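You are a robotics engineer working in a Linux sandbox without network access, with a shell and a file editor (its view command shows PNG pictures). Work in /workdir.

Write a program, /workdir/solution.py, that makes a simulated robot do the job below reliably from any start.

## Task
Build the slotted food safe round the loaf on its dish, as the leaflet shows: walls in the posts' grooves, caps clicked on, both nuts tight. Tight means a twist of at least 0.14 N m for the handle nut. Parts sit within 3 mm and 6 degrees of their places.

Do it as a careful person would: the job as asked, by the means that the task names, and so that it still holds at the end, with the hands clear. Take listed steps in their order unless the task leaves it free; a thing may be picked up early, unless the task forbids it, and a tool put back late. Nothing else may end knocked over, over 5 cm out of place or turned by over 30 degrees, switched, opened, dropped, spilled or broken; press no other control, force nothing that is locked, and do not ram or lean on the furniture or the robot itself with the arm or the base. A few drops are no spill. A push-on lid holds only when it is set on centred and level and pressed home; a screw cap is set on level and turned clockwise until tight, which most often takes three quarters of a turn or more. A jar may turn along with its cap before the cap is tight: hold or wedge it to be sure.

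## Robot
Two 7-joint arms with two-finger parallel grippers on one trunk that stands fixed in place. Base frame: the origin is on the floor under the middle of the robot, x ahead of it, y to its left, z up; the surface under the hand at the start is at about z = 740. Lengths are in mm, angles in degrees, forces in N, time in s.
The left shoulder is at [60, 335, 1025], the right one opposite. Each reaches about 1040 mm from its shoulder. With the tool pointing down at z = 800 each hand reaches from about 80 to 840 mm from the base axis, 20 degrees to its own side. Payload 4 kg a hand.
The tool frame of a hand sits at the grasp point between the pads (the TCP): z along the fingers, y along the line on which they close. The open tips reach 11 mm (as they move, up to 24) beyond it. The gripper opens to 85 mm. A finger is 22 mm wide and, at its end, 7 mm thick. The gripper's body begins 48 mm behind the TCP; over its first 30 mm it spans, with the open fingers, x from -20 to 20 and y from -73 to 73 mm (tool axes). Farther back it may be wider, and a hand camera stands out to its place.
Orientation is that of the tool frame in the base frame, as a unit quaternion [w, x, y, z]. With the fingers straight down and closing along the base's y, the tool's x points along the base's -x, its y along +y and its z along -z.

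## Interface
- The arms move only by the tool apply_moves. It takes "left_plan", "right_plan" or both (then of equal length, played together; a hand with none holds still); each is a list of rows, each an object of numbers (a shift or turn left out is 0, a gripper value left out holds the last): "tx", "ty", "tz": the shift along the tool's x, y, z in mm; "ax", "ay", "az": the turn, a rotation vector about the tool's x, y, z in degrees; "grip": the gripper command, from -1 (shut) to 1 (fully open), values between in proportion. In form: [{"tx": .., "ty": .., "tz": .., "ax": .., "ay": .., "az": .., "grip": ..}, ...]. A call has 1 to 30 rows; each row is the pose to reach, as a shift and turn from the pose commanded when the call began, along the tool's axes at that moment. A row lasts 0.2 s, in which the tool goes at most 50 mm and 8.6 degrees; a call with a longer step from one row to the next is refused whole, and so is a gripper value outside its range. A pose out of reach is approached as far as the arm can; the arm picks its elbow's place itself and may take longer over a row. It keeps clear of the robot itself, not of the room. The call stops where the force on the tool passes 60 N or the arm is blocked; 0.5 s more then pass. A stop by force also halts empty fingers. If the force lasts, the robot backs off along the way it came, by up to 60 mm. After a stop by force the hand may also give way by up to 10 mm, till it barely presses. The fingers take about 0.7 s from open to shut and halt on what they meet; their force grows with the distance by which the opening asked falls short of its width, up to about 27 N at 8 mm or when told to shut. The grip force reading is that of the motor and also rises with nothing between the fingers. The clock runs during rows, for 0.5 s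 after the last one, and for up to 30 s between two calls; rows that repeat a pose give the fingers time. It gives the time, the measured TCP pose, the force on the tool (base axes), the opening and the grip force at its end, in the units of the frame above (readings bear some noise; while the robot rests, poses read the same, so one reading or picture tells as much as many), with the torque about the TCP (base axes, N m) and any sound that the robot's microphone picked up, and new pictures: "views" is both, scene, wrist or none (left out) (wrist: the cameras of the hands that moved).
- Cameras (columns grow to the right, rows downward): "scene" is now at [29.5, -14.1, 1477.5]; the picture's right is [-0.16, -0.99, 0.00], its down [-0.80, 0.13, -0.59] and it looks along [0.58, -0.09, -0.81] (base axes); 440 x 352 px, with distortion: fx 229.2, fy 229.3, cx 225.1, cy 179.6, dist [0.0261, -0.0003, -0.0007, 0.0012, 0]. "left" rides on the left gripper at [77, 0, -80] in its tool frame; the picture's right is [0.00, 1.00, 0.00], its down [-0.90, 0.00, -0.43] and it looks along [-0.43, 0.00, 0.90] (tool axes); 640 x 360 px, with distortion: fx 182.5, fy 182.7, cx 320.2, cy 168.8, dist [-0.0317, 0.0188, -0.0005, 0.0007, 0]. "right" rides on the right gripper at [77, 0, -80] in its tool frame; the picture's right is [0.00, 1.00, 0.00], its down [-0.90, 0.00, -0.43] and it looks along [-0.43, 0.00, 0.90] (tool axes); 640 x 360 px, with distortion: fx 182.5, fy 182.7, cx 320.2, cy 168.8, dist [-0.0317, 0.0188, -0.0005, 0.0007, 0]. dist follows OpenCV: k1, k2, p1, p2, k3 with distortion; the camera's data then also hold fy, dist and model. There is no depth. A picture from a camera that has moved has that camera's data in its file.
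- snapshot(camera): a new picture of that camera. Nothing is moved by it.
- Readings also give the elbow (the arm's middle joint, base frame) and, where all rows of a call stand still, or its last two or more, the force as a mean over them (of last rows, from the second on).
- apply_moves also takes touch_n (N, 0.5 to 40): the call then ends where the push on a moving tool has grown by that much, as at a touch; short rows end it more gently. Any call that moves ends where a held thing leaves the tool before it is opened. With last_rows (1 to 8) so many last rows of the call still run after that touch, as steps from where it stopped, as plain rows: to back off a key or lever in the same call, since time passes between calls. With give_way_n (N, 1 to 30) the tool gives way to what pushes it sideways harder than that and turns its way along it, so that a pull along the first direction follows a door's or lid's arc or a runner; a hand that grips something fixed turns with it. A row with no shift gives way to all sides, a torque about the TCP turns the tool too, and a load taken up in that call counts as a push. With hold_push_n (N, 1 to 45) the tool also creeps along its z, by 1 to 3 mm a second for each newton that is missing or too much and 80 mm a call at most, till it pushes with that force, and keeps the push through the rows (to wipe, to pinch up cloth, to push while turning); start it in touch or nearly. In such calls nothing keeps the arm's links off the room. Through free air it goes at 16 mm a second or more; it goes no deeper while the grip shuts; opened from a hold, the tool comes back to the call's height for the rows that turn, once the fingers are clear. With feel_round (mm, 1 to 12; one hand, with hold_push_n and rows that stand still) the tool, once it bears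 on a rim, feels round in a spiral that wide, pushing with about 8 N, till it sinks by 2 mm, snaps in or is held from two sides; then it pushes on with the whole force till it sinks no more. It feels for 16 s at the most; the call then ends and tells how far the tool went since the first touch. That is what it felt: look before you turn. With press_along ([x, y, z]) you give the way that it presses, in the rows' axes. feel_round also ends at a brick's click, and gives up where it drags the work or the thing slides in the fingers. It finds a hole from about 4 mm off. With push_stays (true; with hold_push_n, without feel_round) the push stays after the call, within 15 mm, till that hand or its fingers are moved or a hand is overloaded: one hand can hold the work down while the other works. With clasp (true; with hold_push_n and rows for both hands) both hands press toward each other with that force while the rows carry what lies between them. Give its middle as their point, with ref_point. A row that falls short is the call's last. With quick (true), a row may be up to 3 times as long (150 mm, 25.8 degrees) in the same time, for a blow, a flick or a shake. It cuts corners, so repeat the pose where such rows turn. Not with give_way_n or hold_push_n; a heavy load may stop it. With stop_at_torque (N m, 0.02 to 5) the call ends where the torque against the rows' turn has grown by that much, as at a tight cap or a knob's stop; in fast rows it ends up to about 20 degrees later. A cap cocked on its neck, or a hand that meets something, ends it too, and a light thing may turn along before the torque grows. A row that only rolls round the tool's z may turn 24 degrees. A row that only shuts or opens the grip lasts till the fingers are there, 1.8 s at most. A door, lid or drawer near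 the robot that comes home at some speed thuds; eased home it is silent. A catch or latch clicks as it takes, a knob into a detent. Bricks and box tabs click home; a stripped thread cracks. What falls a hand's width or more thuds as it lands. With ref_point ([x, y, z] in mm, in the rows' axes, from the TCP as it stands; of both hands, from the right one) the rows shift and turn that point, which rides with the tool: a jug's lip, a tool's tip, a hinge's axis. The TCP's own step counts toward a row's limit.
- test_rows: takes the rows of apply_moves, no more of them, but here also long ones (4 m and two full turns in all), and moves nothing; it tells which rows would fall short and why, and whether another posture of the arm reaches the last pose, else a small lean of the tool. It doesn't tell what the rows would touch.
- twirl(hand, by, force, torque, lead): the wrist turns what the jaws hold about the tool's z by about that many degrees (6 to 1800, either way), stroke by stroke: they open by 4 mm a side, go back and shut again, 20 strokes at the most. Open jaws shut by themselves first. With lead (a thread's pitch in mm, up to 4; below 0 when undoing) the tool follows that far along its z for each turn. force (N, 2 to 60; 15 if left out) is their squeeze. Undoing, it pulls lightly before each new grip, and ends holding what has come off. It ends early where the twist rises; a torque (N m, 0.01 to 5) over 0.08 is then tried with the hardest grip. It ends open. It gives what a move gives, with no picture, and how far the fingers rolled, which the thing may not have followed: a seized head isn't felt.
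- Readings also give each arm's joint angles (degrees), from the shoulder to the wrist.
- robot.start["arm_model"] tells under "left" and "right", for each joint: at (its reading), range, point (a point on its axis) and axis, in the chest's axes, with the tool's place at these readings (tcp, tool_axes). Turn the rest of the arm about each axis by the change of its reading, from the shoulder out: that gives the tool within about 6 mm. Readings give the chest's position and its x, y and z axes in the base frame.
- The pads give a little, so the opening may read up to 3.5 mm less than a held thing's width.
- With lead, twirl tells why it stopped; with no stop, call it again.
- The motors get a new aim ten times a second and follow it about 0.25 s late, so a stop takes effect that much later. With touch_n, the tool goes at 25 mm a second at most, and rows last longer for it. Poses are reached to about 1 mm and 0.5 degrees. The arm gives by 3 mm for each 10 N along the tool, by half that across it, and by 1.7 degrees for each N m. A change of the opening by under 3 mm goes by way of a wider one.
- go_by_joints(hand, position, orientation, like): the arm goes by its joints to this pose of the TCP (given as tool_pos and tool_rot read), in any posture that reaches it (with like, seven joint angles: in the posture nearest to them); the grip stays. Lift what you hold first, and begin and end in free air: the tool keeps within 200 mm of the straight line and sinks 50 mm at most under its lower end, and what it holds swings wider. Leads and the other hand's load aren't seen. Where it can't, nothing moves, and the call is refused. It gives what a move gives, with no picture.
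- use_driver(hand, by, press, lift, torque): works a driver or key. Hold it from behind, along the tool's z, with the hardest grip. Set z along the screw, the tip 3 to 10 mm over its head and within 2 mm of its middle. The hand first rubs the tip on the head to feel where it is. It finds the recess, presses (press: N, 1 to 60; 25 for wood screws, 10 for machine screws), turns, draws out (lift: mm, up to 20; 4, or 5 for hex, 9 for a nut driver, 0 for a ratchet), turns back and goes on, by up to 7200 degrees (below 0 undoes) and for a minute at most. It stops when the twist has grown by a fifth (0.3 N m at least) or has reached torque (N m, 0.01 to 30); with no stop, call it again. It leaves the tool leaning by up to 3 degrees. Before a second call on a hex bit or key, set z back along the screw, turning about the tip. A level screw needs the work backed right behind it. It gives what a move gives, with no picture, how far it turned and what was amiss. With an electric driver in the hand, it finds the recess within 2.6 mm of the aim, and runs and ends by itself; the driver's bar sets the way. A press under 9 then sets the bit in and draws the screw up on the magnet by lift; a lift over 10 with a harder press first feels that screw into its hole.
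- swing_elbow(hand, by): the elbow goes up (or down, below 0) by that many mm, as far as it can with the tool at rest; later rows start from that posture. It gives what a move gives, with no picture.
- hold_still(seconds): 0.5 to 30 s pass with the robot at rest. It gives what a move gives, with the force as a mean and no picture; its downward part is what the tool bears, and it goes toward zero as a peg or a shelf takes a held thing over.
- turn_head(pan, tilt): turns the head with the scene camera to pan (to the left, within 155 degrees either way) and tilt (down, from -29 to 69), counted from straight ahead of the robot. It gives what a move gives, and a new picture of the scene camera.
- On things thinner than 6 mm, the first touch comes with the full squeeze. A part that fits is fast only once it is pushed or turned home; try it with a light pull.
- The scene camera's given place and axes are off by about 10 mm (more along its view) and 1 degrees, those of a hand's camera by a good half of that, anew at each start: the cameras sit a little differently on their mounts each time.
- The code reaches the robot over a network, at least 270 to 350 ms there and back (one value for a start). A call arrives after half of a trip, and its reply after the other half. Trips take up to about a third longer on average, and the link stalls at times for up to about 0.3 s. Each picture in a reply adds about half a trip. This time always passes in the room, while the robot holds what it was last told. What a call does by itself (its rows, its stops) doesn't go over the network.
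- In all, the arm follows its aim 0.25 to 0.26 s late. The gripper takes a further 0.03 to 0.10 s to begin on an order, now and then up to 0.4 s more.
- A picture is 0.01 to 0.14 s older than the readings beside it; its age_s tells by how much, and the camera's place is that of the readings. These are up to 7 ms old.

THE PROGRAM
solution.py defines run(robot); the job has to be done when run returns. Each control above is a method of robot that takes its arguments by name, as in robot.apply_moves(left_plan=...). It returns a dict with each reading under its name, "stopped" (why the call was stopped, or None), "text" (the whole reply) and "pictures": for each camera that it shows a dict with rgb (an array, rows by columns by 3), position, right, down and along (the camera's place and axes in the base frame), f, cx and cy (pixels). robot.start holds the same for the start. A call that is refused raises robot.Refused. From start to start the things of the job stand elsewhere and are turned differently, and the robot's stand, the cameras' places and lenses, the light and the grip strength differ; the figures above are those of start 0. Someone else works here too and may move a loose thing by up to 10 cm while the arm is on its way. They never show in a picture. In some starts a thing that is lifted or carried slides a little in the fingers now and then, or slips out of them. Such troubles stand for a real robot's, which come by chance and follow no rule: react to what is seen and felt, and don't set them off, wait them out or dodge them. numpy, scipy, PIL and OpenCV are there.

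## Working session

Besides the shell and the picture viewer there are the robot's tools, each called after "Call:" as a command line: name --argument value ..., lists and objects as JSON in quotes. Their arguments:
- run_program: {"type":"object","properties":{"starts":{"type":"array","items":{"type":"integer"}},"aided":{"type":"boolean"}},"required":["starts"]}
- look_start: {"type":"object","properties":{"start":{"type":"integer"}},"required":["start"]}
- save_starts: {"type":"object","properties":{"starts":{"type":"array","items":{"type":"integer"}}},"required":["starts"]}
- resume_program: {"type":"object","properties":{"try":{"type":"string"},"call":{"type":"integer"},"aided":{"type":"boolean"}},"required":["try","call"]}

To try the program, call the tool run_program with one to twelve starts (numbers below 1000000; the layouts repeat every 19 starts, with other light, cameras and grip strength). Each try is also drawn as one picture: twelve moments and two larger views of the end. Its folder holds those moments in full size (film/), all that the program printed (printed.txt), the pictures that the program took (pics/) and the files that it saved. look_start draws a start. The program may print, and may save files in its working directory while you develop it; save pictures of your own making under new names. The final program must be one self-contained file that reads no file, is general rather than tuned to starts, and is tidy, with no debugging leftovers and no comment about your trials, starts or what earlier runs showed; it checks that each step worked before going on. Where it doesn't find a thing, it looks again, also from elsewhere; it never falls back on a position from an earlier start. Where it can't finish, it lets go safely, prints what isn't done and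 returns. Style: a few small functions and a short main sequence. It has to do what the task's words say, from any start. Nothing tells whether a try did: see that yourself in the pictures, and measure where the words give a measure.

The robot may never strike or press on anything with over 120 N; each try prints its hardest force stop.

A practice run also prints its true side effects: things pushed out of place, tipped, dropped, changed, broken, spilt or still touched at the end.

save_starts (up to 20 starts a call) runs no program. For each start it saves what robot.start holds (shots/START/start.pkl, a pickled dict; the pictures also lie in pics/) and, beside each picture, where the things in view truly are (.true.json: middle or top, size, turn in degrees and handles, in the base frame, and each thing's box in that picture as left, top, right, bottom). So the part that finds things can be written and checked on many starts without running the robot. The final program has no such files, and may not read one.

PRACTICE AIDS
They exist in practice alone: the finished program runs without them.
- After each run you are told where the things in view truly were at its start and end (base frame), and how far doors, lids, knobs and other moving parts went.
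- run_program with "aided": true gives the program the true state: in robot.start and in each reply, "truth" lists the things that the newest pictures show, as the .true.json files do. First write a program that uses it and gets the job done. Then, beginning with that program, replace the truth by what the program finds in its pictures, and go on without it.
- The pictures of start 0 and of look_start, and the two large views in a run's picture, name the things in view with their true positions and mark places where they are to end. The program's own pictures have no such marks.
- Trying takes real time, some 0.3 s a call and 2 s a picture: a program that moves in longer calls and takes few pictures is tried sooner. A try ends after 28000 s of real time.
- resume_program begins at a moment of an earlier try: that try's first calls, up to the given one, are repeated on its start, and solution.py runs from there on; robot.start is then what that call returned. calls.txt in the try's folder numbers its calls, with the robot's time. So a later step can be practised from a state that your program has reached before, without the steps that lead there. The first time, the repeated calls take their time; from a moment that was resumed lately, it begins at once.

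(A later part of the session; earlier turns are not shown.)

```bash
cd /workdir && ls -la . dev runs && cat dev/a_geom.py dev/b_shapes.py
```

```text
.:
total 72
drwxr-xr-x  8 agent agent  4096 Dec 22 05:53 .
drwxr-xr-x 22 root  root   4096 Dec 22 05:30 ..
-rw-r--r--  1 agent agent  2507 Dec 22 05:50 cam.py
drwxr-xr-x  2 agent agent  4096 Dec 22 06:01 dev
-rw-r--r--  1 agent agent  1499 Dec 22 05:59 lib.py
-rw-r--r--  1 agent agent   747 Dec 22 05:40 mont.py
drwxr-xr-x  2 agent agent  4096 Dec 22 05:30 pics
drwxr-xr-x  8 agent agent  4096 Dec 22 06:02 runs
drwxr-xr-x 31 agent agent  4096 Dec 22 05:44 shots
-rw-r--r--  1 agent agent 22126 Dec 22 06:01 solution.py
drwxr-xr-x  3 agent agent  4096 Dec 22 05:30 start0
-rw-r--r--  1 agent agent   289 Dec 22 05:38 up.py
drwxr-xr-x  2 agent agent  4096 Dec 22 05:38 v

dev:
total 100
drwxr-xr-x 2 agent agent 4096 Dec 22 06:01 .
drwxr-xr-x 8 agent agent 4096 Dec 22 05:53 ..
-rw-r--r-- 1 agent agent 1638 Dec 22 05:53 a_geom.py
-rw-r--r-- 1 agent agent 3563 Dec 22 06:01 b_shapes.py
-rw-r--r-- 1 agent agent 8649 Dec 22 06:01 c_vision.py
-rw-r--r-- 1 agent agent 2559 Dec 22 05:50 cal0.py
-rw-r--r-- 1 agent agent  887 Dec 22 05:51 col.py
-rw-r--r-- 1 agent agent 1202 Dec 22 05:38 e1.py
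-rw-r--r-- 1 agent agent 2621 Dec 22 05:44 e2.py
-rw-r--r-- 1 agent agent 2207 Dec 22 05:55 e3.py
-rw-r--r-- 1 agent agent 6306 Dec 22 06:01 e_arm.py
-rw-r--r-- 1 agent agent 1320 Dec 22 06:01 f_cell.py
-rw-r--r-- 1 agent agent  532 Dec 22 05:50 m1.py
-rw-r--r-- 1 agent agent 2090 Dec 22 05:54 shapefit.py
-rw-r--r-- 1 agent agent  478 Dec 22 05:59 t1.py
-rw-r--r-- 1 agent agent 1057 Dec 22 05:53 t2.py
-rw-r--r-- 1 agent agent 1776 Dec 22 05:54 t3.py
-rw-r--r-- 1 agent agent  805 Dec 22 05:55 t4.py
-rw-r--r-- 1 agent agent 2416 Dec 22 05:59 t5.py
-rw-r--r-- 1 agent agent 1679 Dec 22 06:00 t6.py
-rw-r--r-- 1 agent agent 1847 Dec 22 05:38 x0.py
-rw-r--r-- 1 agent agent  650 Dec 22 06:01 z_survey.py

runs:
total 32
drwxr-xr-x 8 agent agent 4096 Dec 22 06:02 .
drwxr-xr-x 8 agent agent 4096 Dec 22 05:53 ..
drwxr-xr-x 3 agent agent 4096 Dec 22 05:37 002_start1
drwxr-xr-x 4 agent agent 4096 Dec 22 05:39 003_start7
drwxr-xr-x 4 agent agent 4096 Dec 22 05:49 005_start18
drwxr-xr-x 4 agent agent 4096 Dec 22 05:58 006_start18
drwxr-xr-x 4 agent agent 4096 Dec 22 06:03 007_start0
drwxr-xr-x 4 agent agent 4096 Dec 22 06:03 007_start4
"""Builds the slotted food safe round the loaf, in the order of the leaflet."""
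import itertools
from functools import cached_property

import cv2
import numpy as np
from scipy.optimize import least_squares, linear_sum_assignment
from scipy.spatial.transform import Rotation

UP = np.array([0.0, 0.0, 1.0])


class Trouble(Exception):
    """A step did not work out."""


# ---------------------------------------------------------------- poses (4 x 4 matrices; mm and degrees)

def pose(shift=(0, 0, 0), turn=(0, 0, 0)):
    T = np.eye(4)
    T[:3, :3] = Rotation.from_rotvec(np.radians(np.asarray(turn, float))).as_matrix()
    T[:3, 3] = shift
    return T


def flat(point, yaw=0.0):
    return pose(point, (0, 0, yaw))


def inv(T):
    return np.linalg.inv(T)


def carry(T, points):
    return np.asarray(points, float) @ T[:3, :3].T + T[:3, 3]


def turn_of(T):
    return np.degrees(Rotation.from_matrix(T[:3, :3]).as_rotvec())


def yaw_of(T):
    return float(np.degrees(np.arctan2(T[1, 0], T[0, 0])))


def tilt_of(T):
    return float(np.degrees(np.arccos(np.clip(T[2, 2], -1, 1))))


def wrap(angle, period=360.0):
    return (angle + period / 2) % period - period / 2


def norm(v):
    return float(np.linalg.norm(v))


def gap(A, B):
    """Level distance between two poses."""
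    return norm((A - B)[:2, 3])


def moved(T, shift):
    return pose(shift) @ T


def raised(T, height):
    return moved(T, height * UP)


def pointing_down(point, yaw=0.0, lean=0.0):
    """Tool pose; at yaw 0 the camera is on the robot's side, and a lean above 0 lowers it."""
    return flat(point, yaw) @ pose(turn=(0, 180 - lean, 0))


# ---------------------------------------------------------------- the parts (origin in the middle of the underside)

def ring(radius, z, x=0.0, y=0.0, corners=24):
    a = np.linspace(0, 2 * np.pi, corners, endpoint=False)
    return np.c_[x + radius * np.cos(a), y + radius * np.sin(a), np.full(corners, float(z))]


def slab(length, width, levels, radius=0.0, x=0.0):
    """Corners of a block with rounded upright edges."""
    a = np.radians(np.linspace(0, 90, 5 if radius else 1))
    arc = np.c_[length / 2 - radius + radius * np.cos(a), width / 2 - radius + radius * np.sin(a)]
    return np.array([(x + sx * u, sy * v, z) for u, v in arc for sx in (1, -1) for sy in (1, -1) for z in levels])


def block(low, high, step):
    """Points on the faces of a box."""
    axes = [np.linspace(a, b, max(2, int(np.ceil((b - a) / step)) + 1)) for a, b in zip(low, high)]
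    points = np.stack(np.meshgrid(*axes, indexing='ij'), -1).reshape(-1, 3)
    return points[(np.isclose(points, low) | np.isclose(points, high)).any(1)]


class Kind:
    """A sort of part: its colour, its size, the turn after which it looks the same, and the convex pieces
    and the holes that make its outline."""

    def __init__(self, name, colour, size, period, pieces, holes=()):
        self.name, self.colour, self.size, self.period = name, colour, np.array(size, float), period
        self.pieces, self.holes = pieces, list(holes)


class Part:
    def __init__(self, kind, at):
        self.kind, self.at, self.fitted = kind, at, False

    def distance(self, points):
        """How far each point is from the part's box; below 0 inside it."""
        half = self.kind.size / 2
        over = np.abs(carry(inv(self.at), points) - half * UP) - half
        return np.linalg.norm(np.maximum(over, 0), axis=-1) + np.minimum(over.max(-1), 0)


TABLE, BOARD = 740.0, 750.0
PITCH, PLATE, ROD_TOP, STUD, STUD_TOP = 75.0, 12.0, 110.0, 62.0, 22.0
CORNERS = [(PITCH, PITCH), (-PITCH, PITCH), (-PITCH, -PITCH), (PITCH, -PITCH)]

PADS = Kind('pads', 'dark', (22, 98, 37.5), 180,
            [np.r_[slab(22, 6.5, (-26.1, 8.3)), slab(15.8, 6.5, (11.4,))] + (0, y, 0) for y in (-45.95, 45.95)])
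BASE = Kind('base', 'green', (180, 180, PLATE), 180,
            [np.r_[slab(172, 172, (0,)), slab(178.5, 178.5, (3.5, 10.3)), slab(177, 177, (11.2,))]])
ROD = Kind('rod', None, (6, 6, ROD_TOP), 0, [])
LEAFLET = Kind('leaflet', 'white', (6, 420, 297), 360, [slab(1, 420, (0, 297))])
DISH = Kind('dish', 'white', (116, 84, 16), 180,
            [np.r_[slab(109, 77, (0,), 8), slab(116, 84, (14, 15), 9.5), slab(113, 81, (16.3,), 8)]])
LOAF = Kind('loaf', 'brown', (96, 52, 40), 180,
            [np.r_[slab(96, 52, (1,), 4), slab(94, 50.5, (36,), 5), slab(90, 46.5, (39,), 5)]])
POST = Kind('post', 'green', (20, 20, 85), 360, [slab(20, 20, (0, 85), 1.5)])
WALL = Kind('wall', 'white', (137, 3, 84), 180, [np.r_[slab(137, 3, (3, 81)), slab(131, 3, (0, 84))]])
ROOF = Kind('roof', 'white', (180, 180, 4), 180, [slab(179.8, 179.8, (0, 4), 8)], [ring(3.85, 4, x, y) for x, y in CORNERS])
CAP = Kind('cap', 'green', (17, 17, 16), 0, [np.r_[ring(8, 0), ring(8.5, 10.5), ring(8.5, 12.8), ring(4.8, 16)]])
HANDLE = Kind('handle', 'green', (146, 20, 52), 180,
              [slab(50, 20, (0, 6), 4, x) for x in (-48, 48)]
              + [np.vstack([carry(pose((x, 0, 45), (0, 90, 0)), ring(5.8, 0)) for x in (-20, 20)])],
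              [ring(3.6, 6, x) for x in (-STUD, STUD)])
NUT = Kind('nut', 'yellow', (21, 21, 12), 45, [np.r_[ring(10.9, 0, corners=8), ring(10.9, 12, corners=8)]], [ring(3, 12)])
```

```bash
cd /workdir && cat dev/c_vision.py
```

```text
# ---------------------------------------------------------------- pictures

HAND_CAMERA = pose((77, 0, -80), (0, -25.48, 0)) @ pose(turn=(0, 0, 90))


def ramp(value, low, high):
    return np.clip((value - low) / (high - low), 0, 1).astype(np.float32)


def sample(image, uv):
    uv = np.asarray(uv, np.float32)
    return cv2.remap(image, uv[..., 0], uv[..., 1], cv2.INTER_LINEAR, borderMode=cv2.BORDER_REPLICATE)


class Camera:
    """What has been learnt of a camera: how it sits on its mount, and its colour cast."""

    def __init__(self):
        self.mount = np.eye(4)
        self.cast = np.zeros(2)


class Shot:
    def __init__(self, picture, camera):
        self.camera = camera
        self.rgb = picture['rgb'].astype(np.float32)
        u, _, v = np.linalg.svd(np.array([picture['right'], picture['down'], picture['along']], float).T)
        self.given = pose(picture['position'])
        self.given[:3, :3] = u @ v
        self.focal = np.array([picture['f'], picture.get('fy', picture['f'])])
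        self.centre = np.array([picture['cx'], picture['cy']])
        self.dist = np.array(picture.get('dist', np.zeros(5)), float)
        self.tool = self.given @ inv(HAND_CAMERA)

    @property
    def place(self):
        return self.given @ self.camera.mount

    def project(self, points, place=None):
        q = carry(inv(self.place if place is None else place), points)
        xy = np.clip(q[..., :2] / np.maximum(q[..., 2:], 1.0), -4, 4)
        x, y = xy[..., 0], xy[..., 1]
        k1, k2, p1, p2, k3 = self.dist
        r = x * x + y * y
        g = 1 + r * (k1 + r * (k2 + r * k3))
        bent = np.stack([x * g + 2 * p1 * x * y + p2 * (r + 2 * x * x), y * g + p1 * (r + 2 * y * y) + 2 * p2 * x * y], -1)
        return bent * self.focal + self.centre

    def inside(self, uv, margin=1):
        return ((uv >= margin) & (uv <= np.array(self.rgb.shape[1::-1]) - 1 - margin)).all(-1)

    @cached_property
    def ratios(self):
        log = np.log(cv2.GaussianBlur(self.rgb, (0, 0), 0.6) + 8)
        return log[..., [0, 2]] - log[..., [1]]

    def likeness(self, colour):
        """How much each pixel is of a part's colour, from 0 to 1."""
        red, blue = np.moveaxis(self.ratios - self.camera.cast, -1, 0)
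        level = self.rgb.max(-1)
        if colour == 'green':
            return ramp(-red, 0.15, 0.5) * ramp(-blue, 0.05, 0.2)
        if colour == 'yellow':
            return ramp(-blue - 1.2 * np.maximum(red - 0.2, 0), 0.55, 1.1) * ramp(red, -0.15, 0.0)
        if colour == 'dark':
            return 1 - ramp(level, 40, 150)
        if colour == 'brown':
            return ramp(red, 0.33, 0.5)
        return ramp(blue, -0.36, -0.15) * ramp(red, -0.3, -0.15) * ramp(level, 40, 110)


# ---------------------------------------------------------------- fitting outlines

def outline(shot, cloud, T):
    """Points (in the part's frame) along the outline of a convex piece, with their pixels and outward normals."""
    q = carry(inv(shot.place) @ T, cloud)
    if q[:, 2].min() < 10:
        return np.zeros((0, 3)), np.zeros((0, 2)), np.zeros((0, 2))
    plane = q[:, :2] / q[:, 2:] * shot.focal
    hull = cv2.convexHull(plane.astype(np.float32), returnPoints=False).ravel()
    hull = np.r_[hull, hull[0]]
    run = np.r_[0, np.cumsum(np.linalg.norm(np.diff(plane[hull], axis=0), axis=1) + 1e-9)]
    at = np.linspace(0, run[-1], int(np.clip(run[-1] / 2, 12, 240)), endpoint=False) + 0.01
    side = np.clip(np.searchsorted(run, at) - 1, 0, len(hull) - 2)
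    share = ((at - run[side]) / (run[side + 1] - run[side]))[:, None]
    a, b = cloud[hull[side]], cloud[hull[side + 1]]
    points = a + (b - a) * share
    uv = shot.project(carry(T, points))
    along = shot.project(carry(T, points + (b - a) * 0.01)) - uv
    normal = np.c_[along[:, 1], -along[:, 0]] / (np.linalg.norm(along, axis=1, keepdims=True) + 1e-12)
    keep = shot.inside(uv, 3)
    return points[keep], uv[keep], normal[keep]


def find_edges(shot, likeness, uv, normal, reach):
    """How far along each normal the part's colour ends, and whether such an edge is there at all."""
    t = np.arange(-reach - 3, reach + 3.01, 0.5)
    line = uv[:, None] + normal[:, None] * t[:, None]
    like, rgb = sample(likeness, line), sample(shot.rgb, line)
    step = (like[:, :-12] + like[:, 2:-10] - like[:, 10:-2] - like[:, 12:]) / 2
    slope = np.linalg.norm(rgb[:, 2:] - rgb[:, :-2], axis=2) + np.linalg.norm(rgb[:, 2:] - rgb[:, :-2], axis=2)
    slope = cv2.GaussianBlur(slope, (5, 1), 1.0)
    before, here, after = slope[:, 4:-6], slope[:, 5:-5], slope[:, 6:-4]
    merit = np.maximum(step, 0) * np.sqrt(here) * (here >= before) * (here > after) * (1 - 0.3 * (t[6:-6] / reach) ** 2)
    k = (np.arange(len(uv)), merit.argmax(1))
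    shift = 0.25 * (before[k] - after[k]) / np.minimum(before[k] - 2 * here[k] + after[k], -1e-6)
    return t[6:-6][k[1]] + shift, (merit[k] > 0) & (step[k] > 0.25)


def match(shot, likeness, kind, T, reach):
    """Outline points of a part that meet an edge in the picture, and how many were looked for."""
    found, count = [(np.zeros((0, 3)), np.zeros((0, 2)), np.zeros((0, 2)))], 0
    for cloud, sign in [(c, 1) for c in kind.pieces] + [(c, -1) for c in kind.holes]:
        points, uv, normal = outline(shot, cloud, T)
        if len(points):
            offset, good = find_edges(shot, likeness, uv, normal * sign, reach)
            found.append((points[good], (uv + normal * sign * offset[:, None])[good], (normal * sign)[good]))
            count += len(points)
    return [np.concatenate(column) for column in zip(*found)], count


def fit(shots, kind, T, spread, reaches=(8, 5, 3, 2, 1.5), frame=None, camera=None):
    """Pose of a part whose outline best meets the pictures' edges, and the share of the outline that does.

    spread tells how far the pose may be off along and about each axis of frame (the part's own, if left out).
    With camera, that camera's mount is fitted too, with the help of the open pads in its pictures."""
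    frame = T if frame is None else frame
    views = [(shot, shot.likeness(kind.colour), kind, None) for shot in shots]
    pads = [(shot, shot.likeness(PADS.colour), PADS, shot.tool) for shot in shots if camera]
    scale = np.r_[spread, (10, 10, 10, 1, 1, 1) if camera else np.zeros(6), 0.3]
    free = scale > 0
    mount = camera.mount if camera else None

    def unpack(x):
        full = np.zeros(13)
        full[free] = x * scale[free]
        if camera:
            camera.mount = mount @ pose(full[6:9], full[9:12])
        return frame @ pose(full[:3], full[3:6]) @ inv(frame) @ T, full[12]

    def misses(x):
        part, swell = unpack(x)
        return np.concatenate([((shot.project(carry(part if at is None else at, points)) - uv) * normal).sum(1)
                               + swell * (at is None) for shot, at, ((points, uv, normal), _) in matches])

    x = np.zeros(free.sum())
    for reach in reaches:
        part = unpack(x)[0]
        matches = [(shot, at, match(shot, like, what, part if at is None else at, reach))
                   for shot, like, what, at in views + (pads if reach < 6 else [])]
        x = least_squares(lambda y: np.r_[misses(y), 0.3 * y], x, loss='cauchy', f_scale=max(reach / 4, 0.4), max_nfev=8).x
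    share = (np.abs(misses(x)) < 0.8).sum() / max(sum(count for _, _, (_, count) in matches), 1)
    return unpack(x)[0], float(share)


# ---------------------------------------------------------------- maps of the table

class Chart:
    """A level grid over the table, onto which pictures are laid."""

    def __init__(self, centre, half, step):
        self.step = step
        self.xy = np.stack(np.meshgrid(*[c + np.arange(-h, h + step / 2, step) for c, h in zip(centre[:2], half)], indexing='ij'), -1)

    def lay(self, shot, image, z):
        """The picture's values at height z, and where the picture shows that place."""
        uv = shot.project(np.dstack([self.xy, np.full(self.xy.shape[:2], z)]))
        return sample(image, uv), shot.inside(uv)

    def point(self, index):
        return self.xy[0, 0] + self.step * np.asarray(index, float)


def rough_base(shots):
    """The middle of the one large green square."""
    chart = Chart((550, 0), (400, 600), 4)
    layers = [chart.lay(shot, shot.likeness('green'), BOARD + PLATE) for shot in shots]
    green = sum(like * seen for like, seen in layers) / np.maximum(sum(seen for _, seen in layers), 1)
    filled = cv2.blur(green.astype(np.float32), (45, 45))
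    if filled.max() < 0.35:
        raise Trouble('the base is not in view')
    return chart.point(np.unravel_index(filled.argmax(), filled.shape))
```

```bash
cd /workdir && cat dev/e_arm.py dev/f_cell.py dev/z_survey.py lib.py
```

```text
# ---------------------------------------------------------------- the arms

WRIST, FAR, NEAR = 309.0, 715.0, 275.0


def tip(opening):
    """How far the fingertips reach beyond the TCP."""
    return float(np.sqrt(57.2 ** 2 - (min(opening, 85) / 2 - 4.8) ** 2) - 32.4)


def hand_points(opening):
    """Points on the hand's skin, in the tool frame."""
    w, e = opening / 2, tip(opening)
    finger = np.r_[block((-11, w, e - 38), (11, w + 7, e), 8), block((-8, w + 7, e - 40), (8, w + 13, e - 10), 8),
                   block((-13, w, e - 62), (13, w + 33, e - 40), 12)]
    return np.r_[finger, finger * (1, -1, 1), block((-20, -73, -80), (20, 73, -52), 15),
                 block((-40, -45, -150), (40, 45, -70), 20), block((50, -25, -110), (105, 25, -62), 13)]


def line(a, b, step=45.0, twist=0.0):
    """Poses from a to b, one a row. twist is the turn about the upright on the way, which may pass half a turn."""
    spun = flat((0, 0, 0), twist) @ a
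    rest = turn_of(inv(spun) @ b)
    rows = int(max(1, np.ceil(norm(b[:3, 3] - a[:3, 3]) / step), np.ceil((abs(twist) + norm(rest)) / 8)))
    poses = [flat((0, 0, 0), twist * f) @ a @ pose(turn=rest * f) for f in np.arange(1, rows + 1) / rows]
    for i, T in enumerate(poses):
        T[:3, 3] = a[:3, 3] + (b - a)[:3, 3] * (i + 1) / rows
    return poses


class Arm:
    def __init__(self, cell, side):
        start = cell.robot.start
        self.cell, self.side, self.sign = cell, side, 1 if side == 'left' else -1
        self.shoulder = np.add(start['chest position'], start['arm_model'][side]['point'][1])
        self.camera = Camera()
        self.bias = np.zeros(3)
        self.held = None

    def read(self, name):
        return np.array(self.cell.state[f'{self.side}_{name}'], float)

    @property
    def tool(self):
        T = pose(self.read('tool_pos') + self.bias)
        T[:3, :3] = Rotation.from_quat(np.roll(self.read('tool_rot'), -1)).as_matrix()
        return T

    def stretch(self, T):
        """From the shoulder to the wrist."""
        return carry(T, -WRIST * UP) - self.shoulder

    def twist(self, T):
        """The tool's yaw, counted so that it runs without a jump over the range of the last joint,
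        and how far it is from the middle of that range."""
        x, y, _ = self.stretch(T)
        middle = np.degrees(np.arctan2(y, x)) + 140 * self.sign
        off = wrap(np.degrees(np.arctan2(-T[0, 1], T[1, 1])) - middle)
        return middle + off, abs(off)

    def strain(self, T):
        """0 for an easy pose, 1 at the limit of what the arm can do."""
        span = norm(self.stretch(T))
        return max(0.0, (span - FAR) / 80 + 1, (NEAR - span) / 60 + 1, (self.twist(T)[1] - 132) / 40 + 1)

    def within_reach(self, T):
        """The pose, shifted level toward or away from the shoulder as far as needed."""
        v = self.stretch(T)
        low, high = np.sqrt(np.maximum(np.square([NEAR, FAR]) - v[2] ** 2, 0))
        return moved(T, np.r_[v[:2] * (np.clip(norm(v[:2]), low, high) / norm(v[:2]) - 1), 0])

    def rows(self, steps, opening=None, **options):
        """One call, with its rows given as steps in the tool frame. Tells whether it was stopped."""
        plan = [dict(zip(('tx', 'ty', 'tz', 'ax', 'ay', 'az'), map(float, np.r_[T[:3, 3], turn_of(T)]))) for T in steps]
        if opening is not None:
            plan = [dict(row, grip=float(np.clip(opening / 42.6 - 1, -1, 1))) for row in plan]
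        self.cell.state = self.cell.robot.apply_moves(**{f'{self.side}_plan': plan}, **options)
        return bool(self.cell.state['stopped'])

    def follow(self, poses, opening=None, **options):
        """Goes through poses of the base frame. Tells whether it was stopped."""
        while poses:
            here = inv(self.tool)
            steps = list(itertools.takewhile(lambda T: norm(turn_of(T)) < 165, (here @ T for T in poses[:30])))
            lead = line(np.eye(4), steps[0], 49)[:-1]
            steps = (lead + steps)[:30]
            poses = poses[len(steps) - len(lead):]
            if self.rows(steps, opening, **options):
                return True
        return False

    def look(self):
        shot = Shot(self.cell.robot.snapshot(camera=self.side)['pictures'][self.side], self.camera)
        self.cell.shots.append(shot)
        return shot

    def skin(self, opening=None):
        """Points on the hand and on what it holds, in the tool frame."""
        points = hand_points(float(self.read('opening')) if opening is None else opening)
        if self.held:
            half = self.held.kind.size / 2
            points = np.r_[points, carry(self.held.in_hand, block(half * (-1, -1, 0), half * (1, 1, 2), 12))]
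        return points

    def route(self, goal):
        """Up, across and down to the goal, as low as leaves room all the way across."""
        start, skin, best = self.tool, self.skin(), None
        twist = self.twist(goal)[0] - self.twist(start)[0]
        for height in max(start[2, 3], goal[2, 3]) + np.arange(0, 300, 25):
            a, b = (raised(T, height - T[2, 3]) for T in (start, goal))
            a, b = (T if np.allclose(T, end) else self.within_reach(T) for T, end in ((a, start), (b, goal)))
            across = [self.within_reach(T) for T in line(a, b, 40, twist)[:-1]] + [b]
            ends = min(self.cell.room([T], skin) for T in (start, goal))
            room = min(self.cell.room([a] + across, skin), self.cell.room(line(start, a, 15) + line(b, goal, 15), skin) + 30 - ends)
            if best is None or room > best[0] + 1:
                best = room, [start, a] + across + [goal]
            if room >= 25:
                break
        return [T for a, b in zip(best[1], best[1][1:]) if not np.allclose(a, b) for T in line(a, b)]

    def travel(self, goal, opening=None):
        other = self.cell.other(self)
        if self.sign * (other.tool[1, 3] - goal[1, 3]) > -330:
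            other.park()
        if self.follow(self.route(goal) + [goal], opening) or norm((self.tool - goal)[:3, 3]) > 15:
            raise Trouble(f'the {self.side} hand did not get through: {self.cell.state["stopped"]}')

    def park(self):
        goal = pointing_down((330, 600 * self.sign, 1030), 100 * self.sign)
        if gap(self.tool, goal) > 30:
            self.follow(self.route(goal))


# ---------------------------------------------------------------- the work place

class Cell:
    def __init__(self, robot):
        self.robot, self.state = robot, robot.start
        self.arms = [Arm(self, 'right'), Arm(self, 'left')]
        self.parts, self.shots, self.base = [], [], None

    def other(self, arm):
        return self.arms[arm is self.arms[0]]

    def room(self, poses, points, but=()):
        """The least distance from points riding on these poses to anything that stands about."""
        cloud = np.concatenate([carry(T, points) for T in poses])
        held = [arm.held for arm in self.arms]
        return min([200.0] + [part.distance(cloud).min() for part in self.parts if part not in but and part not in held])

    def survey(self, arm, centre):
        """Pictures of the arm's half of the table, from high and low and from opposite sides."""
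        shots = []
        for x, y, z, yaw in ((-200, 330, 1130, 30), (-200, 110, 1130, 15), (-80, 20, 1020, 15), (-10, 10, 1010, 100),
                             (100, 130, 1130, 180), (100, 380, 1130, 180)):
            T = pointing_down((centre[0] + x, centre[1] + y * arm.sign, z), yaw * arm.sign) @ pose(-HAND_CAMERA[:3, 3])
            arm.travel(arm.within_reach(T), 85)
            shots.append(arm.look())
        return shots

import pickle
def run(robot):
    cell = Cell(robot)
    pics=[]
    snap=robot.snapshot
    class Rb:
        def __getattr__(s,n): return getattr(robot,n)
        def snapshot(s,camera):
            r=snap(camera=camera); pics.append((camera,r['pictures'][camera],{k:v for k,v in cell.state.items() if k!='pictures'})); 
            print(camera,cell.state['time_s'],cell.state[camera+'_tool_pos'],cell.state[camera+'_joint angles']); return r
    cell.robot=Rb()
    c=rough_base([Shot(p,Camera()) for p in robot.start['pictures'].values()]); print(c)
    for arm in cell.arms: cell.survey(arm,c)
    pickle.dump((c,pics),open('survey.pkl','wb'))
import pickle,glob
exec(''.join(open(f).read() for f in sorted(glob.glob('/workdir/dev/[a-h]_*.py'))))
np.set_printoptions(precision=2, suppress=True, linewidth=160)
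def load(f,cam):
    pic,st,tr=pickle.load(open(f+'.pkl','rb')); s=Shot(pic,cam); h='right' if f.split('/')[-1][0]=='r' else 'left'
    s.opening=st[h+'_opening']
    return s
def vec(T): return np.r_[T[:3,3],turn_of(T)]
def draw(shot,items,scale=3,box=None,pad=25):
    im=cv2.resize(shot.rgb.astype(np.uint8)[...,::-1],None,fx=scale,fy=scale,interpolation=cv2.INTER_CUBIC); U=[]
    for kind,T in items:
        for c in kind.pieces+kind.holes:
            for u in outline(shot,c,T)[1]:
                U.append(u); cv2.circle(im,tuple(np.round((u+.5)*scale-.5).astype(int)),1,(255,0,255),-1)
    if box=='auto' and U:
        U=np.array(U); lo=np.maximum(U.min(0)-pad,0).astype(int)*scale; hi=(U.max(0)+pad).astype(int)*scale
        im=im[lo[1]:hi[1],lo[0]:hi[0]]
    return np.ascontiguousarray(im[::-1,::-1])
def tile(ims,cols,fn='/workdir/v/a.png',size=None):
    if size: ims=[cv2.resize(i,None,fx=min(size[0]/i.shape[1],size[1]/i.shape[0]),fy=min(size[0]/i.shape[1],size[1]/i.shape[0]),interpolation=cv2.INTER_AREA) for i in ims]
    h=max(i.shape[0] for i in ims); w=max(i.shape[1] for i in ims)
    ims=[cv2.copyMakeBorder(i,0,h-i.shape[0],0,w-i.shape[1],0) for i in ims]
    while len(ims)%cols: ims.append(np.zeros_like(ims[0]))
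    cv2.imwrite(fn,np.vstack([np.hstack(ims[i:i+cols]) for i in range(0,len(ims),cols)]))
```

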